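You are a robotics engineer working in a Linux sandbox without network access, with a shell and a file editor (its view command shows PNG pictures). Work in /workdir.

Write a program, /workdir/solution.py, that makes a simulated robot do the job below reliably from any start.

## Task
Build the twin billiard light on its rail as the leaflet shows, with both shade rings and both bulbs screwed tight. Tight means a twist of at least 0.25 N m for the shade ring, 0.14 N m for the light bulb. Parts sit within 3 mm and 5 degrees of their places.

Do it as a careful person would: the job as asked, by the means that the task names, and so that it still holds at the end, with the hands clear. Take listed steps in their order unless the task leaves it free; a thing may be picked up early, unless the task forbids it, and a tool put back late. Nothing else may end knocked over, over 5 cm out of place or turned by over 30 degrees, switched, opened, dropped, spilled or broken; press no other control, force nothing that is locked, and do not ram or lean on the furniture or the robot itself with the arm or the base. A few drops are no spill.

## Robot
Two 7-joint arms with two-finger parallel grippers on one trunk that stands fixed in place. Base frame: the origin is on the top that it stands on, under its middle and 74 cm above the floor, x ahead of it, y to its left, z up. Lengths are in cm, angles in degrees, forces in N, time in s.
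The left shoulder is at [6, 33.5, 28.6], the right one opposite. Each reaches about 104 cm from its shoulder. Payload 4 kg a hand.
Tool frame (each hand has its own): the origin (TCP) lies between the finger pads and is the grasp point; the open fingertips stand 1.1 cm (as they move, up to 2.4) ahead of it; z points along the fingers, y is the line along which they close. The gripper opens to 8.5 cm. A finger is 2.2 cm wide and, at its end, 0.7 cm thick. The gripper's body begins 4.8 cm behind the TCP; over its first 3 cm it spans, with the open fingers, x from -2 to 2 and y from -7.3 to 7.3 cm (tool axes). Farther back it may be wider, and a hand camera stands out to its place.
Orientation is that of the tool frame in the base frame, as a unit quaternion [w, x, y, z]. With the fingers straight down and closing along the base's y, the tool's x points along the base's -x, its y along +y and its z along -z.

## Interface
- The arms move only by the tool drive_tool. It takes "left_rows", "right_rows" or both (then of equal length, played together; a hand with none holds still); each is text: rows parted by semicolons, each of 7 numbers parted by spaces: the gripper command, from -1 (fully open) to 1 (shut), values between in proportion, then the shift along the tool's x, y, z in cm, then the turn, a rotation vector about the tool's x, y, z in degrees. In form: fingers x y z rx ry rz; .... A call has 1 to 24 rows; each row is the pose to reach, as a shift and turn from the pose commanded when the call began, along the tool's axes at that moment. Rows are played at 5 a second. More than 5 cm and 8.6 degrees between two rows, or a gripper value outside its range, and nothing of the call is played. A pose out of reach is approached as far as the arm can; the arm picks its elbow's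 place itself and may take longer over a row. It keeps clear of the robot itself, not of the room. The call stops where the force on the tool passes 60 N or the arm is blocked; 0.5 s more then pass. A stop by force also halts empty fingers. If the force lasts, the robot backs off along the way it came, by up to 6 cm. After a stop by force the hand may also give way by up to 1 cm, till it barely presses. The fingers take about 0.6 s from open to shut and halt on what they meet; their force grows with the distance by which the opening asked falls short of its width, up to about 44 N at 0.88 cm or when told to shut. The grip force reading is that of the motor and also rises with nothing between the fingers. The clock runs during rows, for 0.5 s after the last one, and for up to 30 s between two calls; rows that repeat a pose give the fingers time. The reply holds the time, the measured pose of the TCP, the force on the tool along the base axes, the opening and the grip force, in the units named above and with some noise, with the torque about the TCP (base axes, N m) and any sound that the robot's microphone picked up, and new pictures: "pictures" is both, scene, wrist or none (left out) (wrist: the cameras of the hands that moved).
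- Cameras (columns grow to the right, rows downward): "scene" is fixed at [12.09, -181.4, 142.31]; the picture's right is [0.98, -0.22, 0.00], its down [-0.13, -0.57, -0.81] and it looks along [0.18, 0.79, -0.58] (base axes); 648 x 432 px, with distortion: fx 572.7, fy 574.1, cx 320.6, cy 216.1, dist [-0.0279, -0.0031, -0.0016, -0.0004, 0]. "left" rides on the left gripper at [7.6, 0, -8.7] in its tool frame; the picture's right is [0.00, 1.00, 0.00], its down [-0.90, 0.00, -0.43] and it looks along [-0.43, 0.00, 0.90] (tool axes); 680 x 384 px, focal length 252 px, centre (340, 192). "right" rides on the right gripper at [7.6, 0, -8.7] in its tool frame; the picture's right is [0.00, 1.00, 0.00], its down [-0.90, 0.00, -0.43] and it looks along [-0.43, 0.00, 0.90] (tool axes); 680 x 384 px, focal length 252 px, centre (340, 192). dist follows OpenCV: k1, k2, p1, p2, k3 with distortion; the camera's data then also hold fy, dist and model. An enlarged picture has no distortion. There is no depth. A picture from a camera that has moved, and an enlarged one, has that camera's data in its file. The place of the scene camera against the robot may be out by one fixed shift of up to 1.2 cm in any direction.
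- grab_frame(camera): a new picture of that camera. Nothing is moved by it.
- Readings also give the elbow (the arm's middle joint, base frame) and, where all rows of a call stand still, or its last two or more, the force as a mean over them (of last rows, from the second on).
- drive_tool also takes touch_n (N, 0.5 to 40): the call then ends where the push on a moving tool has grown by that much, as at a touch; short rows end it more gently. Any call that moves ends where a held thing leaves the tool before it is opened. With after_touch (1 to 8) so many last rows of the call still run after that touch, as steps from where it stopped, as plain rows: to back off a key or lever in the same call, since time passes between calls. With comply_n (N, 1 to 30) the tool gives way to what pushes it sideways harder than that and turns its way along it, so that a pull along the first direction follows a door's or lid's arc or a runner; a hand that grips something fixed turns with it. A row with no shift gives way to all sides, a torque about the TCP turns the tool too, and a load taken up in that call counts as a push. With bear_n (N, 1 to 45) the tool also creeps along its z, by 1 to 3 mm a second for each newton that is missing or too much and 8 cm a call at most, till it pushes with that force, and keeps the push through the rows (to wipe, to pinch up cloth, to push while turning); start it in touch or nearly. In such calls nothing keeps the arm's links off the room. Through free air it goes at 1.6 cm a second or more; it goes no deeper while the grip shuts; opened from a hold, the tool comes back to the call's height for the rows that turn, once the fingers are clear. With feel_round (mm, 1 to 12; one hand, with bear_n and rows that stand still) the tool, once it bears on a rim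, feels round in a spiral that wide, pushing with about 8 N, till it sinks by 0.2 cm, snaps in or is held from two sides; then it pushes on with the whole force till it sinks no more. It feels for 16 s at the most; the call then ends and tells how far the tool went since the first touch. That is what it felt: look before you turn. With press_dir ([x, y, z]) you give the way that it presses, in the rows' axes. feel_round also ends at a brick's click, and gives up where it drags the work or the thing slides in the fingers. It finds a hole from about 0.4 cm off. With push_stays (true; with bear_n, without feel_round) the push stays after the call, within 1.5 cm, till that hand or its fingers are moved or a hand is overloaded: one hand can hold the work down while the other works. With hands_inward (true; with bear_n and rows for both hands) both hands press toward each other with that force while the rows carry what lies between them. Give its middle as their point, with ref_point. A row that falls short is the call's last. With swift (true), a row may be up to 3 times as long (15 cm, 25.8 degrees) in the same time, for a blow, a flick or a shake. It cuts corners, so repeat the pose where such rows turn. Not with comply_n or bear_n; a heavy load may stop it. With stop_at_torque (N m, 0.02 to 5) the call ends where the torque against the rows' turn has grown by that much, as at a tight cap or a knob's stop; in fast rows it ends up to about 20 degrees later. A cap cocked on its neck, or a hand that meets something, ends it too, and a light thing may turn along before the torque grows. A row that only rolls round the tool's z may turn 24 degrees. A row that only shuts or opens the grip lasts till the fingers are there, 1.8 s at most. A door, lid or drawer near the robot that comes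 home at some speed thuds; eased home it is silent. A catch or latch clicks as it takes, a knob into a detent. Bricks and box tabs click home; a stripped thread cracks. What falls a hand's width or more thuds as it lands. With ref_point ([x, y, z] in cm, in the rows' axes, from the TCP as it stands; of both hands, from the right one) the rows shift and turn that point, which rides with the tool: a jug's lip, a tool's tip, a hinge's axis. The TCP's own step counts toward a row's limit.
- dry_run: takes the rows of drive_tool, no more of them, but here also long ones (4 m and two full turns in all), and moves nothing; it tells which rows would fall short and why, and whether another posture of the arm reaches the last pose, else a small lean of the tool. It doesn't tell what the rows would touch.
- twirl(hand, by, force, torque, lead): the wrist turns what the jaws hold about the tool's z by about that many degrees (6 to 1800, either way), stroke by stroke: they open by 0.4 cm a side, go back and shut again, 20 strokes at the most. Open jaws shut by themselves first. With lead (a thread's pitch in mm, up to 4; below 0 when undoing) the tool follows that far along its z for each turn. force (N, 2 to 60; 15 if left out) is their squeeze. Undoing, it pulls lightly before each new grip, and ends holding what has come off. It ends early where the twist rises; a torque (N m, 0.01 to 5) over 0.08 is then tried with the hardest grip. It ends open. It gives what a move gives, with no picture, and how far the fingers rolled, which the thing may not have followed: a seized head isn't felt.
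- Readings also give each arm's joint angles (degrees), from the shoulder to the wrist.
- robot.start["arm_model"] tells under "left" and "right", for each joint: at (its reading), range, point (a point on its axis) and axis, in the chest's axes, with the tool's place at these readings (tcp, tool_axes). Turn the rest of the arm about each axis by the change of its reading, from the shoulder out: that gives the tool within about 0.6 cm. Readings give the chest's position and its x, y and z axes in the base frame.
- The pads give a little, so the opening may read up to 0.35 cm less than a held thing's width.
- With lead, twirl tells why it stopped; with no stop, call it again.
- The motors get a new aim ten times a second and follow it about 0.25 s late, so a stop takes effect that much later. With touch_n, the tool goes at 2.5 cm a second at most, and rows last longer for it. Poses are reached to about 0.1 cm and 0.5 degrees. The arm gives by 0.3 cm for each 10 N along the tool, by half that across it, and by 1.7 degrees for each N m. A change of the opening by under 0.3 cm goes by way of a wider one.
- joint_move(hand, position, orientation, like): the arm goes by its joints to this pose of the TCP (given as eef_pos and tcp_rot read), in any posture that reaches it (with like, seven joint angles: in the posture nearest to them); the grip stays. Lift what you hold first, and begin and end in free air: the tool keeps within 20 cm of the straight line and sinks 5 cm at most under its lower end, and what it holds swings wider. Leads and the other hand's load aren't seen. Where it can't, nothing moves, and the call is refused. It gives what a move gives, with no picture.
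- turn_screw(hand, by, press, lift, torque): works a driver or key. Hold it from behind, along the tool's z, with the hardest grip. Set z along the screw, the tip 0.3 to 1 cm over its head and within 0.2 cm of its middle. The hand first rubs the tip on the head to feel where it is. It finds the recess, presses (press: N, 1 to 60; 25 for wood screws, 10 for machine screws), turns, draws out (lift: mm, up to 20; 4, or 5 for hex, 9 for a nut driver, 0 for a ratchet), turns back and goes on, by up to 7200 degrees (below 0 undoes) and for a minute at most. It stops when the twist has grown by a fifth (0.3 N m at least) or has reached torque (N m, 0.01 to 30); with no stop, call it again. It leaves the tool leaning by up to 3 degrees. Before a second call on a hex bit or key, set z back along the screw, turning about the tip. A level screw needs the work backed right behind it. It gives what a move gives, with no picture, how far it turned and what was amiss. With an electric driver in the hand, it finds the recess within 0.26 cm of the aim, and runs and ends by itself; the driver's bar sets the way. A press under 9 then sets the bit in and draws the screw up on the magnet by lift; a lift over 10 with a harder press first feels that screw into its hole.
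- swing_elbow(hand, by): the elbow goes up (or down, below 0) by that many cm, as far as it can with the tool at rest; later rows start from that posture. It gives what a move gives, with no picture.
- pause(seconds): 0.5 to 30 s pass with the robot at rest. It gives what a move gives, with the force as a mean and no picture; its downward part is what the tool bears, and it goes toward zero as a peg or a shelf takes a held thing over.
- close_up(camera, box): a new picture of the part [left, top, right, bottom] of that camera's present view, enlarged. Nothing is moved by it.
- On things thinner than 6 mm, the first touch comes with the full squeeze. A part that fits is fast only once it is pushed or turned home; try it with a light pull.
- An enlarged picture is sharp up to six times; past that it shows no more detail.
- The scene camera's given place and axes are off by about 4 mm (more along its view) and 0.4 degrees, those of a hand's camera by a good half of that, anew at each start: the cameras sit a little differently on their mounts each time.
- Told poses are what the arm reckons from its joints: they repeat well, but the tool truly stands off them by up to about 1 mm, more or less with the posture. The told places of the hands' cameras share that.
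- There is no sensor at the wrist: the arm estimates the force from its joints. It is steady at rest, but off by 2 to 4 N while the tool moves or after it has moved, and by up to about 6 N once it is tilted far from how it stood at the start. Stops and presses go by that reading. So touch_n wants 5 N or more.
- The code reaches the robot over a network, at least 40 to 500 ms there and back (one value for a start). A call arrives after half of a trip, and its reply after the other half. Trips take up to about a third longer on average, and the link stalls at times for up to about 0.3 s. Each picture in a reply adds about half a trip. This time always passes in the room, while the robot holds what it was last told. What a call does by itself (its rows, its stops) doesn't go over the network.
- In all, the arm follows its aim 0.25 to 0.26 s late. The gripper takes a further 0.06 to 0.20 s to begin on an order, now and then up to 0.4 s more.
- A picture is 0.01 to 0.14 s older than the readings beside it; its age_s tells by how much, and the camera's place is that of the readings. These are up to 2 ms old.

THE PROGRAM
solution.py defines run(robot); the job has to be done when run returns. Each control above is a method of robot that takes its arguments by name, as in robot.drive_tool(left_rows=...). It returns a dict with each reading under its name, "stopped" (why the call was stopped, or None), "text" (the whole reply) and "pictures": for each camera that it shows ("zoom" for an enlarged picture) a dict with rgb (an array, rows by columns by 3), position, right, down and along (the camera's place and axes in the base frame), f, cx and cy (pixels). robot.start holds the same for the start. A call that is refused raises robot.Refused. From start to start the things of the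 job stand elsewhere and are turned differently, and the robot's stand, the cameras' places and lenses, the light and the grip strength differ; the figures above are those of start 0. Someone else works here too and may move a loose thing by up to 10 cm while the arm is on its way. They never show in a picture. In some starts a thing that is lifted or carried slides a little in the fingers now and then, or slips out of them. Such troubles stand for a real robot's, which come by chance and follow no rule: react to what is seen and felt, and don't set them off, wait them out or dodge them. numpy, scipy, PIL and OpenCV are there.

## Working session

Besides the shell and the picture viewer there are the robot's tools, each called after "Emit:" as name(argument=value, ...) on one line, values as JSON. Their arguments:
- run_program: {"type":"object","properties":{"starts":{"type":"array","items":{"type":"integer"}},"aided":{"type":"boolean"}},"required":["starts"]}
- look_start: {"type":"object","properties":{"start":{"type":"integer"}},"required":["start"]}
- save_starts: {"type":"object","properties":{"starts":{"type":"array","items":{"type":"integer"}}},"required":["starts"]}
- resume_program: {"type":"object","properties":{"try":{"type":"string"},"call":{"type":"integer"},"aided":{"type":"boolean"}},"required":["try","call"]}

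Start 0 reads:
clock: 0.0
left_eef_pos: [44.0, 13.18, 30.64]
left_tcp_rot: [-0.001, 0.0, 1.0, 0.0]
left_contact_force: [0.0, 0.0, 0.0]
left_moment: [0.0, 0.0, 0.0]
left_finger_gap: 8.5
left_finger_force: 0.1
left_joint angles: [4.9, 20.0, -31.9, 85.4, 10.6, 77.7, 142.5]
left_elbow: [20.11, 32.4, 68.18]
right_eef_pos: [49.93, -33.54, 30.72]
right_tcp_rot: [0.002, 0.0, 1.0, 0.0]
right_contact_force: [0.0, 0.0, 0.0]
right_moment: [0.0, 0.0, 0.0]
right_finger_gap: 8.5
right_finger_force: 0.0
right_joint angles: [35.1, 23.2, 53.6, 85.7, -18.8, 80.4, -160.6]
right_elbow: [20.41, -23.78, 67.11]
chest position: [-0.0, 0.01, 28.58]
chest axes: [[1.0, 0.0, 0.0], [0.0, 1.0, 0.0], [0.0, 0.0, 1.0]]
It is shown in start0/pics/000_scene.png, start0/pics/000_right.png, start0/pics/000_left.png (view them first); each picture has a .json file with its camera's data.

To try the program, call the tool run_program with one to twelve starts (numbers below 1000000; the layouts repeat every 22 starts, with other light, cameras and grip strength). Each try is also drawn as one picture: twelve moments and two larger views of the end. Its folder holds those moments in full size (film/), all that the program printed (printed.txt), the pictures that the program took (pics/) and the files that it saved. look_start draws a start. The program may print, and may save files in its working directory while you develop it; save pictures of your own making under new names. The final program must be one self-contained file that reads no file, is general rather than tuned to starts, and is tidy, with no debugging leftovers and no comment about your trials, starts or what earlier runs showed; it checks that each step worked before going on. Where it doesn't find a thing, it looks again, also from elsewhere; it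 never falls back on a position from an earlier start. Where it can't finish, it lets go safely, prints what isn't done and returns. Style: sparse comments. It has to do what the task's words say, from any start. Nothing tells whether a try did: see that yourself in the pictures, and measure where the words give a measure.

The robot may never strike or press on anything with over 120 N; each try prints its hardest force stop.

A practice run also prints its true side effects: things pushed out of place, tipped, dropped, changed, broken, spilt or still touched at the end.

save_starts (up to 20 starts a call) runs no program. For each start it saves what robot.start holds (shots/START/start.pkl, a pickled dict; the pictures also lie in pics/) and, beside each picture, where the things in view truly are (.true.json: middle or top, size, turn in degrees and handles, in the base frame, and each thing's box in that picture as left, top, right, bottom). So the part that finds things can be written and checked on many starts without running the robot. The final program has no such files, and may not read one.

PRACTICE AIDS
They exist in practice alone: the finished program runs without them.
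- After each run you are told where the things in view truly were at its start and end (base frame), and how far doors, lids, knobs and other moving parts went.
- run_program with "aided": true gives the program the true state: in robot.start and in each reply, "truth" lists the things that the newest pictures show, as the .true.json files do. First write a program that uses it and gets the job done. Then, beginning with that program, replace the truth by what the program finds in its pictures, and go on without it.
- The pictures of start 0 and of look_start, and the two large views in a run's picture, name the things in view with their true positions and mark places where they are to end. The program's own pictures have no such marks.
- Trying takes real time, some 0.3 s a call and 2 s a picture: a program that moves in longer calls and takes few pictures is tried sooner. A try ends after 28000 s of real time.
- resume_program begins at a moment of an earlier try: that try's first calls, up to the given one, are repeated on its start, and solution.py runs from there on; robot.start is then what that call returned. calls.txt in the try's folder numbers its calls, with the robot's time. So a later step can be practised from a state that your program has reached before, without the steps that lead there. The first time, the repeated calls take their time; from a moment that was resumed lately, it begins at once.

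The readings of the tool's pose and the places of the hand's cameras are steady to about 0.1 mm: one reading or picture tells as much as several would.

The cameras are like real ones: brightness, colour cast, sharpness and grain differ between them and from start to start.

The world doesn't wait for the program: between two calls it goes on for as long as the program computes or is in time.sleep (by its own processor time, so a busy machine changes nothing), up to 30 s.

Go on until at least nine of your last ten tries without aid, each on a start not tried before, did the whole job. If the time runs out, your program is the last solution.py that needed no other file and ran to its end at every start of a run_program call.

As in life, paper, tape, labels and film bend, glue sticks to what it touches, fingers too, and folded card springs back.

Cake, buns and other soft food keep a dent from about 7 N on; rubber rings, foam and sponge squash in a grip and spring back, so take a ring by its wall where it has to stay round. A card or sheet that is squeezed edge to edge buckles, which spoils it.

```bash
cd /workdir && ls -laR . | head -50 && cat start0/pics/*.json
```

```text
.:
total 16
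drwxr-xr-x  4 agent agent 4096 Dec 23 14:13 .
drwxr-xr-x 22 root  root  4096 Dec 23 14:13 ..
drwxr-xr-x  2 agent agent 4096 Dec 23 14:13 pics
drwxr-xr-x  3 agent agent 4096 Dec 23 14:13 start0

./pics:
total 8
drwxr-xr-x 2 agent agent 4096 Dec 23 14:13 .
drwxr-xr-x 4 agent agent 4096 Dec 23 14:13 ..

./start0:
total 12
drwxr-xr-x 3 agent agent 4096 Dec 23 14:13 .
drwxr-xr-x 4 agent agent 4096 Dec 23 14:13 ..
drwxr-xr-x 2 agent agent 4096 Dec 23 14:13 pics

./start0/pics:
total 1288
drwxr-xr-x 2 agent agent   4096 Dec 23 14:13 .
drwxr-xr-x 3 agent agent   4096 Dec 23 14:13 ..
-rw-r--r-- 1 agent agent    193 Jan  1  1970 000_left.json
-rw-r--r-- 1 agent agent 425719 Jan  1  1970 000_left.png
-rw-r--r-- 1 agent agent    192 Jan  1  1970 000_right.json
-rw-r--r-- 1 agent agent 423278 Jan  1  1970 000_right.png
-rw-r--r-- 1 agent agent    274 Jan  1  1970 000_scene.json
-rw-r--r-- 1 agent agent 442637 Jan  1  1970 000_scene.png
{"position": [36.49, 13.19, 39.37], "right": [0.0018, 1.0, 0.0006], "down": [0.9034, -0.0018, 0.4289], "along": [0.4289, -0.0002, -0.9034], "f": 251.6, "cx": 340.0, "cy": 192.0, "age_s": 0.033}{"position": [42.38, -33.57, 39.41], "right": [0.0012, 1.0, 0.0004], "down": [0.902, -0.0012, 0.4317], "along": [0.4317, -0.0002, -0.902], "f": 251.6, "cx": 340.0, "cy": 192.0, "age_s": 0.042}{"position": [12.09, -181.4, 142.31], "right": [0.9755, -0.22, 0.0], "down": [-0.1276, -0.5658, -0.8146], "along": [0.1792, 0.7946, -0.58], "f": 572.7, "cx": 320.6, "cy": 216.1, "fy": 574.1, "dist": [-0.0279, -0.0031, -0.0016, -0.0004, 0], "model": "radial", "age_s": 0.038}
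```

View /workdir/start0/pics/000_scene.png

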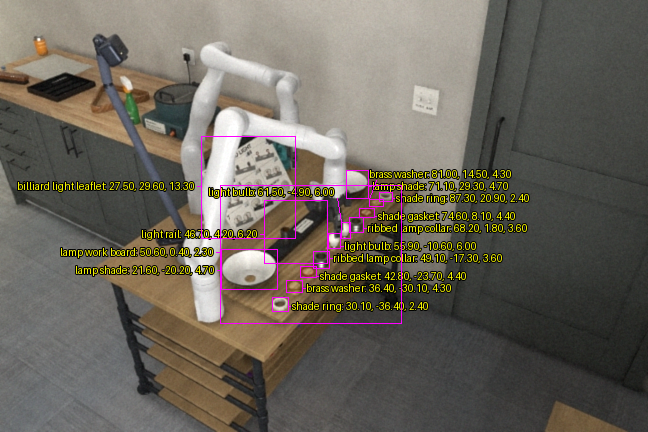

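View /workdir/start0/pics/000_right.png

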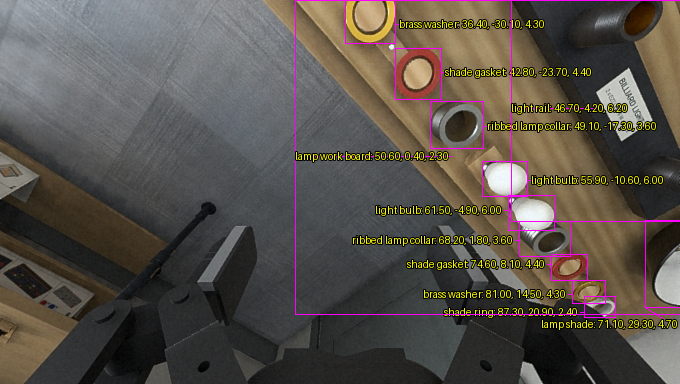

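View /workdir/start0/pics/000_left.png

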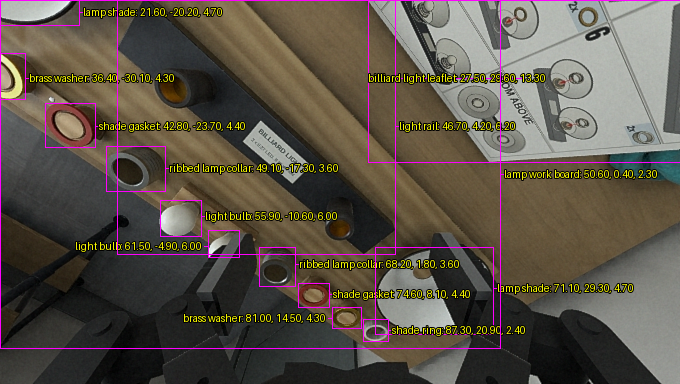

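Emit:
save_starts(starts=[0,1,2,3,4,5,6,7,8,9,10,11,12,13,14,15,16,17,18,19])

```text
shots/0: start.pkl, pics/000_scene.true.json, pics/000_right.true.json, pics/000_left.true.json
shots/1: start.pkl, pics/000_scene.true.json, pics/000_right.true.json, pics/000_left.true.json
shots/2: start.pkl, pics/000_scene.true.json, pics/000_right.true.json, pics/000_left.true.json
shots/3: start.pkl, pics/000_scene.true.json, pics/000_right.true.json, pics/000_left.true.json
shots/4: start.pkl, pics/000_scene.true.json, pics/000_right.true.json, pics/000_left.true.json
shots/5: start.pkl, pics/000_scene.true.json, pics/000_right.true.json, pics/000_left.true.json
shots/6: start.pkl, pics/000_scene.true.json, pics/000_right.true.json, pics/000_left.true.json
shots/7: start.pkl, pics/000_scene.true.json, pics/000_right.true.json, pics/000_left.true.json
shots/8: start.pkl, pics/000_scene.true.json, pics/000_right.true.json, pics/000_left.true.json
shots/9: start.pkl, pics/000_scene.true.json, pics/000_right.true.json, pics/000_left.true.json
shots/10: start.pkl, pics/000_scene.true.json, pics/000_right.true.json, pics/000_left.true.json
shots/11: start.pkl, pics/000_scene.true.json, pics/000_right.true.json, pics/000_left.true.json
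shots/12: start.pkl, pics/000_scene.true.json, pics/000_right.true.json, pics/000_left.true.json
shots/13: start.pkl, pics/000_scene.true.json, pics/000_right.true.json, pics/000_left.true.json
shots/14: start.pkl, pics/000_scene.true.json, pics/000_right.true.json, pics/000_left.true.json
shots/15: start.pkl, pics/000_scene.true.json, pics/000_right.true.json, pics/000_left.true.json
shots/16: start.pkl, pics/000_scene.true.json, pics/000_right.true.json, pics/000_left.true.json
shots/17: start.pkl, pics/000_scene.true.json, pics/000_right.true.json, pics/000_left.true.json
shots/18: start.pkl, pics/000_scene.true.json, pics/000_right.true.json, pics/000_left.true.json
shots/19: start.pkl, pics/000_scene.true.json, pics/000_right.true.json, pics/000_left.true.json
```

Emit:
save_starts(starts=[20,21,22,23])

```text
shots/20: start.pkl, pics/000_scene.true.json, pics/000_right.true.json, pics/000_left.true.json
shots/21: start.pkl, pics/000_scene.true.json, pics/000_right.true.json, pics/000_left.true.json
shots/22: start.pkl, pics/000_scene.true.json, pics/000_right.true.json, pics/000_left.true.json
shots/23: start.pkl, pics/000_scene.true.json, pics/000_right.true.json, pics/000_left.true.json
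```

```bash
cd /workdir && ls shots/0/pics; cat shots/0/pics/000_scene.true.json; echo; python3 -c "
import pickle
d=pickle.load(open('shots/0/start.pkl','rb'))
for k,v in d.items():
    if k=='pictures':
        for c,p in v.items(): print(c,{a:(b if a!='rgb' else b.shape) for a,b in p.items()})
    else: print(k,':',v)
"; nproc; free -g; python3 -V; pip list 2>/dev/null
```

```text
000_left.json
000_left.png
000_left.true.json
000_right.json
000_right.png
000_right.true.json
000_scene.json
000_scene.png
000_scene.true.json
{"time_s": 0.0, "things": [{"name": "ribbed lamp collar", "centre": [49.1, -17.3, 3.6], "size": [5.8, 5.8, 3.8], "yaw": 135.0, "tilt": 0, "foot_top_z": [1.7, 5.5], "box": [313, 251, 329, 268]}, {"name": "shade gasket", "centre": [42.8, -23.7, 4.4], "size": [5.8, 5.8, 0.5], "yaw": 135.0, "tilt": 0, "foot_top_z": [4.1, 4.6], "box": [300, 266, 316, 277]}, {"name": "lamp shade", "centre": [21.6, -20.2, 4.7], "size": [20.2, 20.2, 6.0], "yaw": 135.0, "tilt": 0, "foot_top_z": [1.7, 7.7], "box": [221, 249, 277, 289]}, {"name": "brass washer", "centre": [36.4, -30.1, 4.3], "size": [5.8, 5.8, 0.3], "yaw": 135.0, "tilt": 0, "foot_top_z": [4.1, 4.4], "box": [286, 280, 302, 292]}, {"name": "ribbed lamp collar", "centre": [68.2, 1.8, 3.6], "size": [5.8, 5.8, 3.8], "yaw": 135.0, "tilt": 0, "foot_top_z": [1.7, 5.5], "box": [349, 217, 363, 232]}, {"name": "shade gasket", "centre": [74.6, 8.1, 4.4], "size": [5.8, 5.8, 0.5], "yaw": 135.0, "tilt": 0, "foot_top_z": [4.1, 4.6], "box": [359, 208, 374, 217]}, {"name": "lamp shade", "centre": [71.1, 29.3, 4.7], "size": [20.2, 20.2, 6.0], "yaw": 135.0, "tilt": 0, "foot_top_z": [1.7, 7.7], "box": [346, 170, 368, 198]}, {"name": "brass washer", "centre": [81.0, 14.5, 4.3], "size": [5.8, 5.8, 0.3], "yaw": 135.0, "tilt": 0, "foot_top_z":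 [4.1, 4.4], "box": [369, 199, 383, 206]}, {"name": "shade ring", "centre": [30.1, -36.4, 2.4], "size": [5.4, 5.4, 1.4], "yaw": 135.0, "tilt": 0, "foot_top_z": [1.7, 3.1], "box": [272, 297, 288, 311]}, {"name": "light bulb", "centre": [55.9, -10.6, 6.0], "size": [4.5, 4.5, 7.8], "yaw": 135.0, "tilt": 0, "foot_top_z": [2.1, 9.9], "box": [328, 233, 340, 248]}, {"name": "shade ring", "centre": [87.3, 20.9, 2.4], "size": [5.4, 5.4, 1.4], "yaw": 135.0, "tilt": 0, "foot_top_z": [1.7, 3.1], "box": [379, 192, 392, 201]}, {"name": "light bulb", "centre": [61.5, -4.9, 6.0], "size": [4.5, 4.5, 7.8], "yaw": 135.0, "tilt": 0, "foot_top_z": [2.1, 9.9], "box": [341, 222, 350, 238]}, {"name": "light rail", "centre": [46.7, 4.2, 6.2], "size": [44.0, 7.2, 9.0], "yaw": 45.0, "tilt": 0, "foot_top_z": [1.7, 10.7], "box": [264, 200, 327, 263]}, {"name": "billiard light leaflet", "centre": [27.5, 29.6, 13.3], "size": [42.0, 19.3, 26.5], "yaw": 44.0, "tilt": 0, "foot_top_z": [0.0, 26.5], "box": [201, 136, 295, 238]}, {"name": "lamp work board", "centre": [50.6, 0.4, 2.3], "size": [92.0, 33.0, 4.5], "yaw": 45.0, "tilt": 0, "foot_top_z": [0.0, 4.5], "box": [220, 185, 401, 323]}]}
stopped : None
text : clock: 0.0
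left_eef_pos: [44.0, 13.18, 30.64]
left_tcp_rot: [-0.001, 0.0, 1.0, 0.0]
left_contact_force: [0.0, 0.0, 0.0]
left_moment: [0.0, 0.0, 0.0]
left_finger_gap: 8.5
left_finger_force: 0.1
left_joint angles: [4.9, 20.0, -31.9, 85.4, 10.6, 77.7, 142.5]
left_elbow: [20.11, 32.4, 68.18]
right_eef_pos: [49.93, -33.54, 30.72]
right_tcp_rot: [0.002, 0.0, 1.0, 0.0]
right_contact_force: [0.0, 0.0, 0.0]
right_moment: [0.0, 0.0, 0.0]
right_finger_gap: 8.5
right_finger_force: 0.0
right_joint angles: [35.1, 23.2, 53.6, 85.7, -18.8, 80.4, -160.6]
right_elbow: [20.41, -23.78, 67.11]
chest position: [-0.0, 0.01, 28.58]
chest axes: [[1.0, 0.0, 0.0], [0.0, 1.0, 0.0], [0.0, 0.0, 1.0]]
clock : 0.0
left_eef_pos : [44.0, 13.18, 30.64]
left_tcp_rot : [-0.001, 0.0, 1.0, 0.0]
left_contact_force : [0.0, 0.0, 0.0]
left_moment : [0.0, 0.0, 0.0]
left_finger_gap : 8.5
left_finger_force : 0.1
left_joint angles : [4.9, 20.0, -31.9, 85.4, 10.6, 77.7, 142.5]
left_elbow : [20.11, 32.4, 68.18]
right_eef_pos : [49.93, -33.54, 30.72]
right_tcp_rot : [0.002, 0.0, 1.0, 0.0]
right_contact_force : [0.0, 0.0, 0.0]
right_moment : [0.0, 0.0, 0.0]
right_finger_gap : 8.5
right_finger_force : 0.0
right_joint angles : [35.1, 23.2, 53.6, 85.7, -18.8, 80.4, -160.6]
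right_elbow : [20.41, -23.78, 67.11]
chest position : [-0.0, 0.01, 28.58]
chest axes : [[1.0, 0.0, 0.0], [0.0, 1.0, 0.0], [0.0, 0.0, 1.0]]
scene {'position': array([  12.09, -181.4 ,  142.31]), 'right': array([ 0.9755, -0.22  ,  0.    ]), 'down': array([-0.1276, -0.5658, -0.8146]), 'along': array([ 0.1792,  0.7946, -0.58  ]), 'f': 572.7, 'cx': 320.6, 'cy': 216.1, 'fy': 574.1, 'dist': array([-0.0279, -0.0031, -0.0016, -0.0004,  0.    ]), 'model': 'radial', 'age_s': 0.038, 'rgb': (432, 648, 3)}
right {'position': array([ 42.38, -33.57,  39.41]), 'right': array([1.2e-03, 1.0e+00, 4.0e-04]), 'down': array([ 0.902 , -0.0012,  0.4317]), 'along': array([ 4.317e-01, -2.000e-04, -9.020e-01]), 'f': 251.6, 'cx': 340.0, 'cy': 192.0, 'age_s': 0.042, 'rgb': (384, 680, 3)}
left {'position': array([36.49, 13.19, 39.37]), 'right': array([1.8e-03, 1.0e+00, 6.0e-04]), 'down': array([ 0.9034, -0.0018,  0.4289]), 'along': array([ 4.289e-01, -2.000e-04, -9.034e-01]), 'f': 251.6, 'cx': 340.0, 'cy': 192.0, 'age_s': 0.033, 'rgb': (384, 680, 3)}
arm_model : {'left': {'at': [4.91, 20.02, -31.9, 85.4, 10.64, 77.69, 142.49], 'range': [[-175.0, 175.0], [-126.0, 126.0], [-175.0, 175.0], [2.0, 145.0], [-175.0, 175.0], [-117.0, 117.0], [-175.0, 175.0]], 'point': [[6.0, 33.0, -12.83], [6.05, 33.54, 0.0], [13.27, 33.55, 19.77], [20.09, 32.43, 39.65], [35.87, 19.51, 35.3], [44.06, 13.19, 33.03], [44.03, 13.18, 16.29]], 'axis': [[0.0, 0.0, -1.0], [0.0856, 0.9963, 0.0], [0.341, -0.0293, 0.9396], [0.5674, 0.8033, -0.1809], [0.7745, -0.5952, -0.2143], [0.6093, 0.793, -0.0005], [-0.0011, 0.0002, -1.0]], 'slides': [False, False, False, False, False, False, False], 'tcp': [44.02, 13.18, 2.08], 'tool_axes': [[-1.0, 0.0005, 0.0011], [0.0005, 1.0, 0.0002], [-0.0011, 0.0002, -1.0]]}, 'right': {'at': [35.1, 23.21, 53.65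, 85.71, -18.83, 80.4, -160.59], 'range': [[-175.0, 175.0], [-126.0, 126.0], [-175.0, 175.0], [2.0, 145.0], [-175.0, 175.0], [-117.0, 117.0], [-175.0, 175.0]], 'point': [[6.0, -33.0, -12.83], [6.31, -33.44, 0.0], [13.46, -29.19, 19.34], [20.41, -23.85, 38.47], [39.97, -30.1, 34.85], [49.83, -33.55, 33.11], [49.88, -33.54, 16.36]], 'axis': [[0.0, 0.0, 1.0], [-0.575, 0.8182, 0.0], [-0.3225, -0.2266, -0.9191], [0.2648, 0.9106, -0.3174], [-0.9304, 0.3278, 0.1642], [0.3325, 0.9431, 0.001], [-0.0027, -0.0001, 1.0]], 'slides': [False, False, False, False, False, False, False], 'tcp': [49.92, -33.53, 2.16], 'tool_axes': [[-1.0, 0.0001, -0.0027], [0.0001, 1.0, 0.0001], [0.0027, 0.0001, -1.0]]}}
2
               total        used        free      shared  buff/cache   available
Mem:               3           0           3           0           0           3
Swap:              0           0           0
Python 3.13.15
```

```bash
cd /workdir && python3 -c "
import numpy, scipy, cv2, PIL; print(numpy.__version__, scipy.__version__, cv2.__version__, PIL.__version__)
try:
    import matplotlib; print('mpl')
except Exception as e: print(e)
"
cat > lay.py <<'E'
import json,pickle,numpy as np
for s in range(24):
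    th={}
    d=pickle.load(open(f'shots/{s}/start.pkl','rb'))
    for c in ['scene','left','right']:
        for t in json.load(open(f'shots/{s}/pics/000_{c}.true.json'))['things']:
            th[(t['name'],tuple(t['centre']))]=t
    b=[t for t in th.values() if t['name']=='lamp work board'][0]
    print('start',s,'board',b['centre'],b['size'],b['yaw'],'L',d['left_eef_pos'],'R',d['right_eef_pos'],'cam',d['pictures']['scene']['position'],'chest',d['chest position'])
    a=np.radians(b['yaw']);R=np.array([[np.cos(a),np.sin(a)],[-np.sin(a),np.cos(a)]])
    for t in sorted(th.values(),key=lambda t:t['name']):
        p=R@(np.array(t['centre'][:2])-b['centre'][:2])
        if s<4: print('    ',t['name'],p.round(1),t['size'],t['foot_top_z'],t['yaw'],t['centre'])
E
python3 lay.py
python3 -c "
from PIL import Image
for k in range(2):
    W=Image.new('RGB',(648*3,432*4))
    for i in range(12):
        W.paste(Image.open(f'shots/{k*12+i}/pics/000_scene.png'),(648*(i%3),432*(i//3)))
    W.save(f'pics/scenes{k}.png')
"
```

```text
2.3.5 1.16.1 4.12.0 12.3.0
No module named 'matplotlib'
start 0 board [50.6, 0.4, 2.3] [92.0, 33.0, 4.5] 45.0 L [44.0, 13.18, 30.64] R [49.93, -33.54, 30.72] cam [  12.09 -181.4   142.31] chest [-0.0, 0.01, 28.58]
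     billiard light leaflet [ 4.3 37. ] [42.0, 19.3, 26.5] [0.0, 26.5] 44.0 [27.5, 29.6, 13.3]
     brass washer [-31.6 -11.5] [5.8, 5.8, 0.3] [4.1, 4.4] 135.0 [36.4, -30.1, 4.3]
     brass washer [ 31.5 -11.5] [5.8, 5.8, 0.3] [4.1, 4.4] 135.0 [81.0, 14.5, 4.3]
     lamp shade [-35.1   5.9] [20.2, 20.2, 6.0] [1.7, 7.7] 135.0 [21.6, -20.2, 4.7]
     lamp shade [34.9  5.9] [20.2, 20.2, 6.0] [1.7, 7.7] 135.0 [71.1, 29.3, 4.7]
     lamp work board [0. 0.] [92.0, 33.0, 4.5] [0.0, 4.5] 45.0 [50.6, 0.4, 2.3]
     light bulb [ -4.  -11.5] [4.5, 4.5, 7.8] [2.1, 9.9] 135.0 [55.9, -10.6, 6.0]
     light bulb [  4.  -11.5] [4.5, 4.5, 7.8] [2.1, 9.9] 135.0 [61.5, -4.9, 6.0]
     light rail [-0.1  5.4] [44.0, 7.2, 9.0] [1.7, 10.7] 45.0 [46.7, 4.2, 6.2]
     ribbed lamp collar [-13.6 -11.5] [5.8, 5.8, 3.8] [1.7, 5.5] 135.0 [49.1, -17.3, 3.6]
     ribbed lamp collar [ 13.4 -11.5] [5.8, 5.8, 3.8] [1.7, 5.5] 135.0 [68.2, 1.8, 3.6]
     shade gasket [-22.6 -11.5] [5.8, 5.8, 0.5] [4.1, 4.6] 135.0 [42.8, -23.7, 4.4]
     shade gasket [ 22.4 -11.5] [5.8, 5.8, 0.5] [4.1, 4.6] 135.0 [74.6, 8.1, 4.4]
     shade ring [-40.5 -11.5] [5.4, 5.4, 1.4] [1.7, 3.1] 135.0 [30.1, -36.4, 2.4]
     shade ring [ 40.4 -11.5] [5.4, 5.4, 1.4] [1.7, 3.1] 135.0 [87.3, 20.9, 2.4]
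start 1 board [50.6, 0.4, 2.3] [92.0, 33.0, 4.5] 45.0 L [43.96, 13.54, 30.83] R [47.69, -26.13, 31.6] cam [ 77.3  -42.   143.69] chest [-0.02, -0.0, 28.56]
     billiard light leaflet [13.5 32.9] [42.0, 19.3, 26.5] [0.0, 26.5] 41.0 [36.9, 33.2, 13.3]
     brass washer [-31.6 -11.5] [5.8, 5.8, 0.3] [4.1, 4.4] 135.0 [36.4, -30.1, 4.3]
     brass washer [ 31.5 -11.5] [5.8, 5.8, 0.3] [4.1, 4.4] 135.0 [81.0, 14.5, 4.3]
     lamp shade [-35.1   5.9] [20.2, 20.2, 6.0] [1.7, 7.7] 135.0 [21.6, -20.2, 4.7]
     lamp shade [34.9  5.9] [20.2, 20.2, 6.0] [1.7, 7.7] 135.0 [71.1, 29.3, 4.7]
     lamp work board [0. 0.] [92.0, 33.0, 4.5] [0.0, 4.5] 45.0 [50.6, 0.4, 2.3]
     light bulb [ -4.  -11.5] [4.5, 4.5, 7.8] [2.1, 9.9] 135.0 [55.9, -10.6, 6.0]
     light bulb [  3.9 -11.5] [4.5, 4.5, 7.8] [2.1, 9.9] 135.0 [61.5, -5.0, 6.0]
     light rail [-0.1  5.4] [44.0, 7.2, 9.0] [1.7, 10.7] 45.0 [46.7, 4.2, 6.2]
     ribbed lamp collar [-13.6 -11.5] [5.8, 5.8, 3.8] [1.7, 5.5] 135.0 [49.1, -17.3, 3.6]
     ribbed lamp collar [ 13.4 -11.5] [5.8, 5.8, 3.8] [1.7, 5.5] 135.0 [68.2, 1.8, 3.6]
     shade gasket [-22.6 -11.5] [5.8, 5.8, 0.5] [4.1, 4.6] 135.0 [42.8, -23.7, 4.4]
     shade gasket [ 22.4 -11.5] [5.8, 5.8, 0.5] [4.1, 4.6] 135.0 [74.6, 8.1, 4.4]
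     shade ring [-40.5 -11.5] [5.4, 5.4, 1.4] [1.7, 3.1] 135.0 [30.1, -36.4, 2.4]
     shade ring [ 40.4 -11.5] [5.4, 5.4, 1.4] [1.7, 3.1] 135.0 [87.3, 20.9, 2.4]Traceback (most recent call last):
  File "/workdir/lay.py", line 8, in <module>
    b=[t for t in th.values() if t['name']=='lamp work board'][0]
      ~~~~~~~~~~~~~~~~~~~~~~~~~~~~~~~~~~~~~~~~~~~~~~~~~~~~~~~~^^^
IndexError: list index out of range
```

View /workdir/pics/scenes0.png

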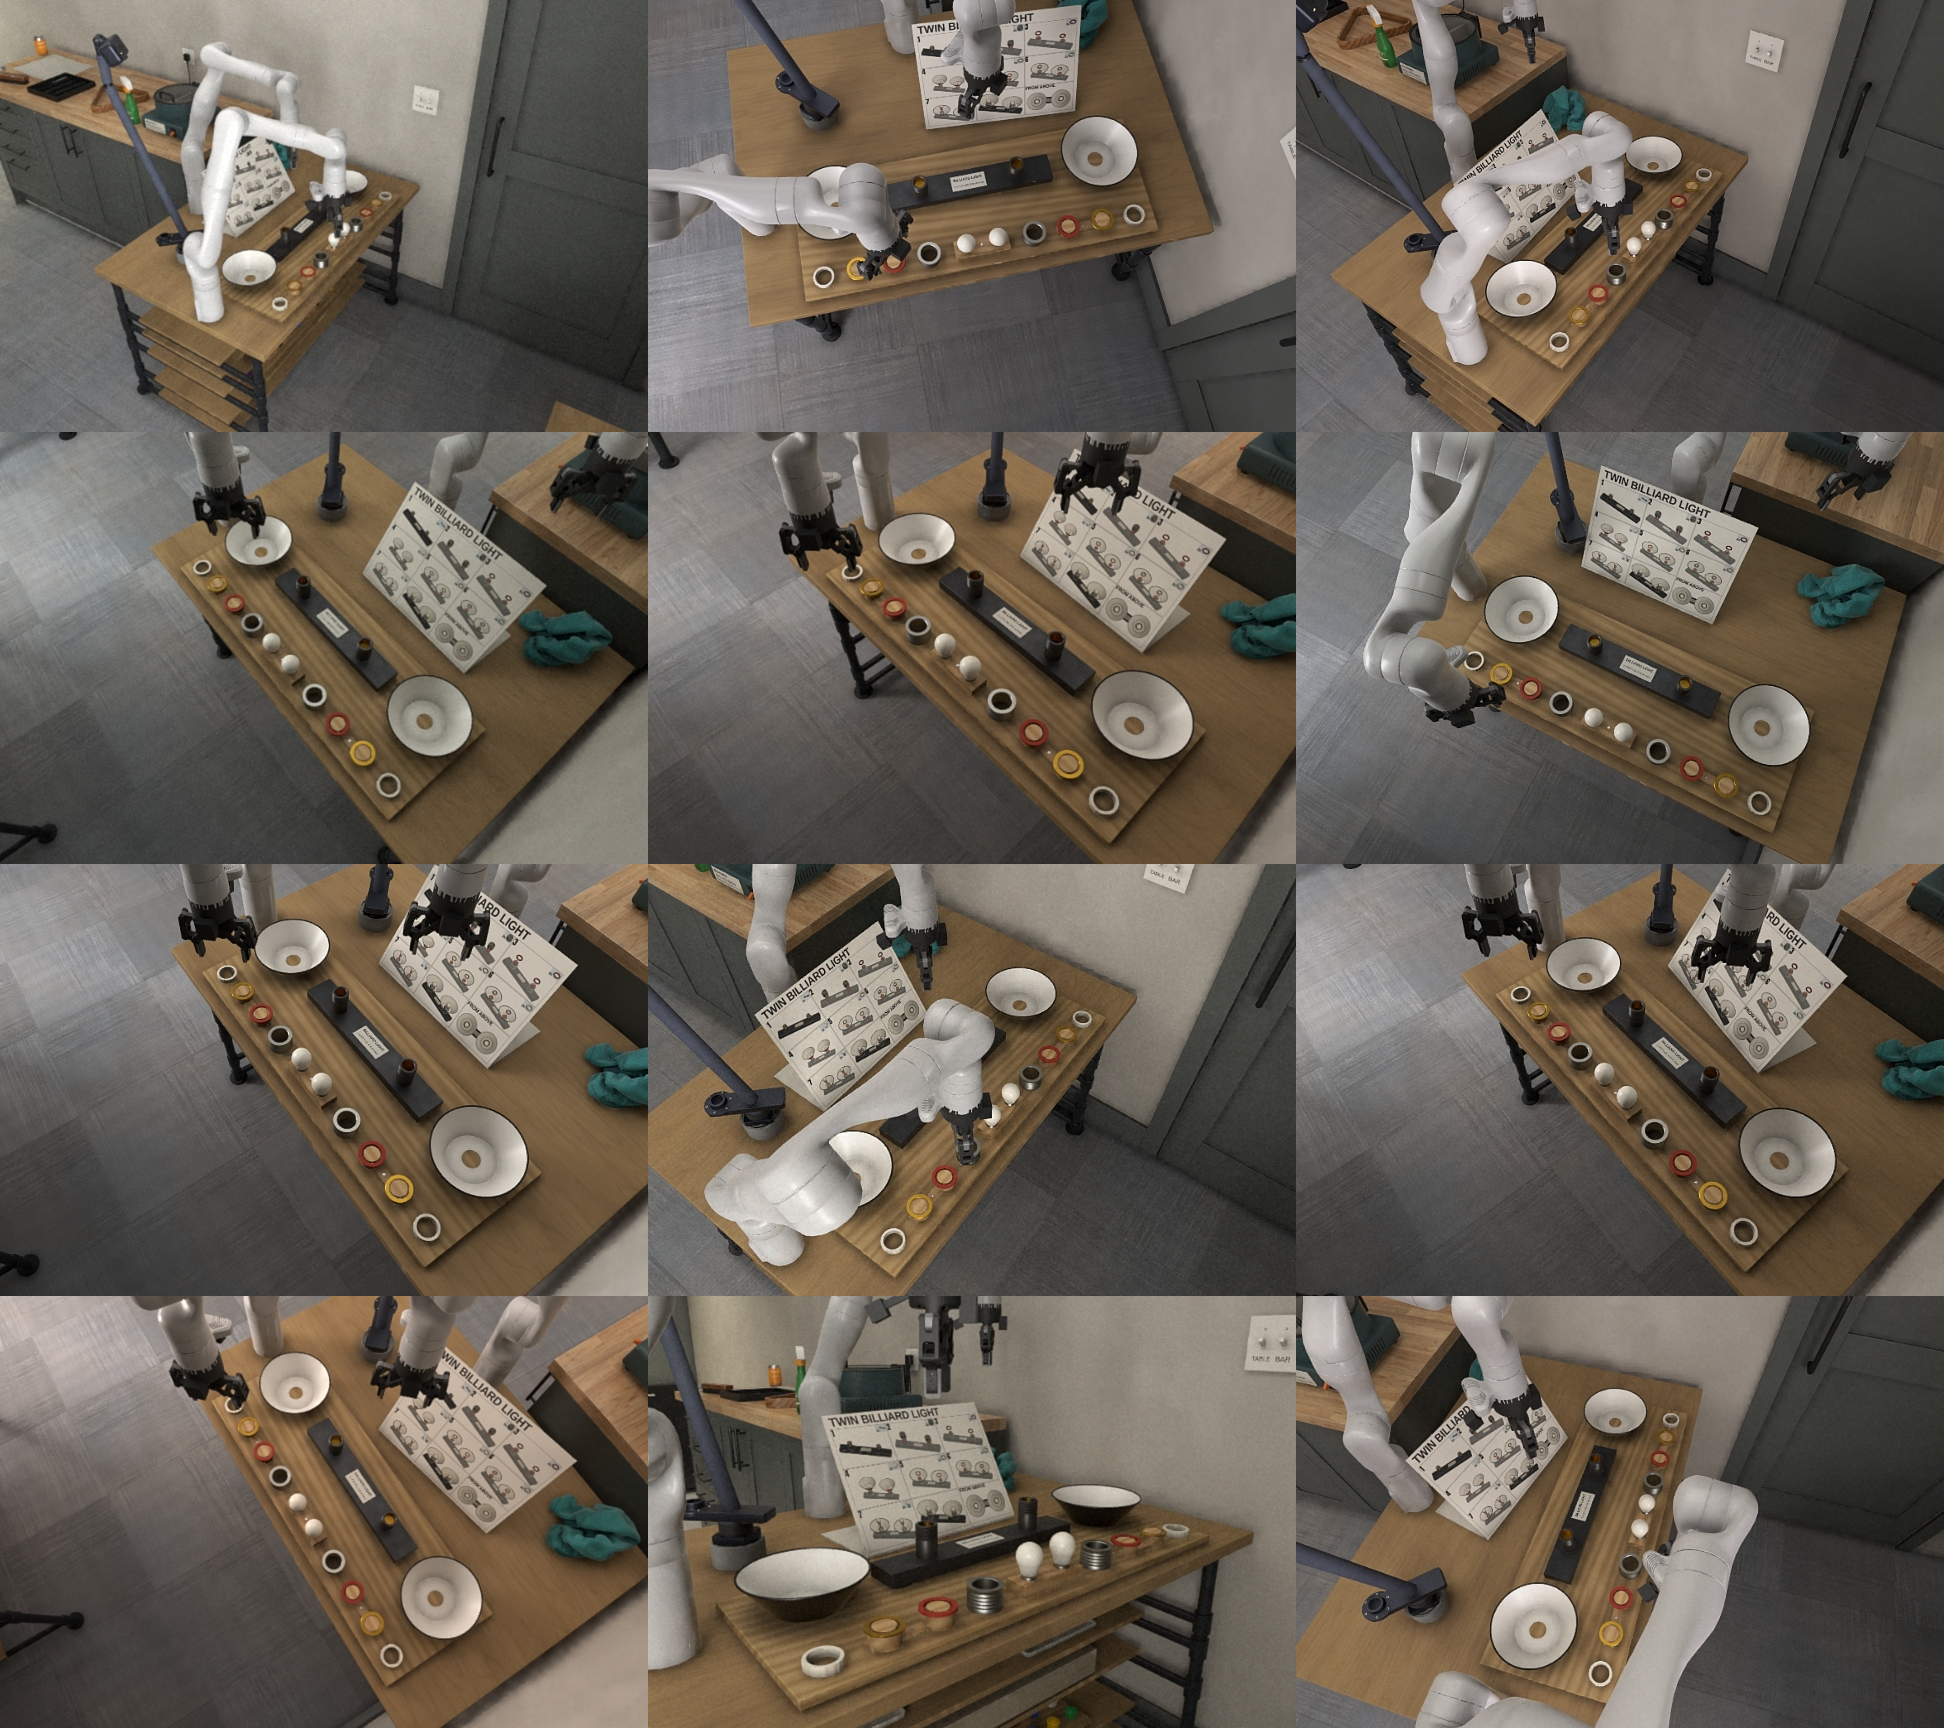

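```bash
cd /workdir && cat > lay.py <<'E'
import json,pickle,numpy as np
for s in range(24):
    th={}
    d=pickle.load(open(f'shots/{s}/start.pkl','rb'))
    for c in ['scene','left','right']:
        for t in json.load(open(f'shots/{s}/pics/000_{c}.true.json'))['things']:
            th[(t['name'],tuple(t['centre']))]=t
    b=[t for t in th.values() if t['name']=='light rail'][0]
    print('start',s,'rail',b['centre'],b['size'],b['yaw'],'L',d['left_eef_pos'],'R',d['right_eef_pos'],'cam',d['pictures']['scene']['position'].round(0))
    a=np.radians(b['yaw']);R=np.array([[np.cos(a),np.sin(a)],[-np.sin(a),np.cos(a)]])
    o=''
    for t in sorted(th.values(),key=lambda t:(t['name'],t['centre'])):
        p=R@(np.array(t['centre'][:2])-b['centre'][:2])
        o+=f"{t['name'].split()[-1][:4]}({p[0]:.1f},{p[1]:.1f}) "
    print('     ',o)
E
python3 lay.py
```

```text
start 0 rail [46.7, 4.2, 6.2] [44.0, 7.2, 9.0] 45.0 L [44.0, 13.18, 30.64] R [49.93, -33.54, 30.72] cam [  12. -181.  142.]
      leaf(4.4,31.5) wash(-31.5,-17.0) wash(31.5,-17.0) shad(-35.0,0.5) shad(35.0,0.5) boar(0.1,-5.4) bulb(-4.0,-17.0) bulb(4.0,-16.9) rail(0.0,0.0) coll(-13.5,-16.9) coll(13.5,-16.9) gask(-22.5,-17.0) gask(22.5,-17.0) ring(-40.4,-17.0) ring(40.5,-16.9) 
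start 1 rail [46.7, 4.2, 6.2] [44.0, 7.2, 9.0] 45.0 L [43.96, 13.54, 30.83] R [47.69, -26.13, 31.6] cam [ 77. -42. 144.]
      leaf(13.6,27.4) wash(-31.5,-17.0) wash(31.5,-17.0) shad(-35.0,0.5) shad(35.0,0.5) boar(0.1,-5.4) bulb(-4.0,-17.0) bulb(4.0,-17.0) rail(0.0,0.0) coll(-13.5,-16.9) coll(13.5,-16.9) gask(-22.5,-17.0) gask(22.5,-17.0) ring(-40.4,-17.0) ring(40.5,-16.9) Traceback (most recent call last):
  File "/workdir/lay.py", line 8, in <module>
    b=[t for t in th.values() if t['name']=='light rail'][0]
      ~~~~~~~~~~~~~~~~~~~~~~~~~~~~~~~~~~~~~~~~~~~~~~~~~~~^^^
IndexError: list index out of range
```

```bash
cd /workdir && cat > lay.py <<'E'
import json,pickle,numpy as np
for s in range(24):
    th={}
    d=pickle.load(open(f'shots/{s}/start.pkl','rb'))
    for c in ['scene','left','right']:
        for t in json.load(open(f'shots/{s}/pics/000_{c}.true.json'))['things']:
            th[(t['name'],tuple(t['centre']))]=t
    print('start',s,'L',d['left_eef_pos'],'R',d['right_eef_pos'],'cam',d['pictures']['scene']['position'].round(0), d['left_joint angles'], d['right_joint angles'])
    o=''
    for t in sorted(th.values(),key=lambda t:(t['name'],t['centre'])):
        p=t['centre']
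        o+=f"{t['name'].split()[-1][:4]}({p[0]:.1f},{p[1]:.1f},{t['yaw']:.0f}) "
    print('     ',o)
E
python3 lay.py
```

```text
start 0 L [44.0, 13.18, 30.64] R [49.93, -33.54, 30.72] cam [  12. -181.  142.] [4.9, 20.0, -31.9, 85.4, 10.6, 77.7, 142.5] [35.1, 23.2, 53.6, 85.7, -18.8, 80.4, -160.6]
      leaf(27.5,29.6,44) wash(36.4,-30.1,135) wash(81.0,14.5,135) shad(21.6,-20.2,135) shad(71.1,29.3,135) boar(50.6,0.4,45) bulb(55.9,-10.6,135) bulb(61.5,-4.9,135) rail(46.7,4.2,45) coll(49.1,-17.3,135) coll(68.2,1.8,135) gask(42.8,-23.7,135) gask(74.6,8.1,135) ring(30.1,-36.4,135) ring(87.3,20.9,135) 
start 1 L [43.96, 13.54, 30.83] R [47.69, -26.13, 31.6] cam [ 77. -42. 144.] [-0.1, 20.9, -38.9, 85.5, 13.2, 78.3, 140.3] [-33.4, 30.5, -70.0, 84.6, 28.6, 84.7, 143.4]
      leaf(36.9,33.2,41) wash(36.4,-30.1,135) wash(81.0,14.5,135) shad(21.6,-20.2,135) shad(71.1,29.3,135) boar(50.6,0.4,45) bulb(55.9,-10.6,135) bulb(61.5,-5.0,135) rail(46.7,4.2,45) coll(49.1,-17.3,135) coll(68.2,1.8,135) gask(42.8,-23.7,135) gask(74.6,8.1,135) ring(30.1,-36.4,135) ring(87.3,20.9,135) 
start 2 L [33.47, 54.57, 36.51] R [45.48, -29.69, 34.5] cam [  31. -121.  137.] [-26.1, 4.7, 13.6, 91.0, -1.1, 84.4, -140.3] [-43.9, 28.9, -78.3, 84.8, 28.2, 88.9, 146.8]Traceback (most recent call last):
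  File "/workdir/lay.py", line 12, in <module>
    o+=f"{t['name'].split()[-1][:4]}({p[0]:.1f},{p[1]:.1f},{t['yaw']:.0f}) "
                                                            ~^^^^^^^
KeyError: 'yaw'
```

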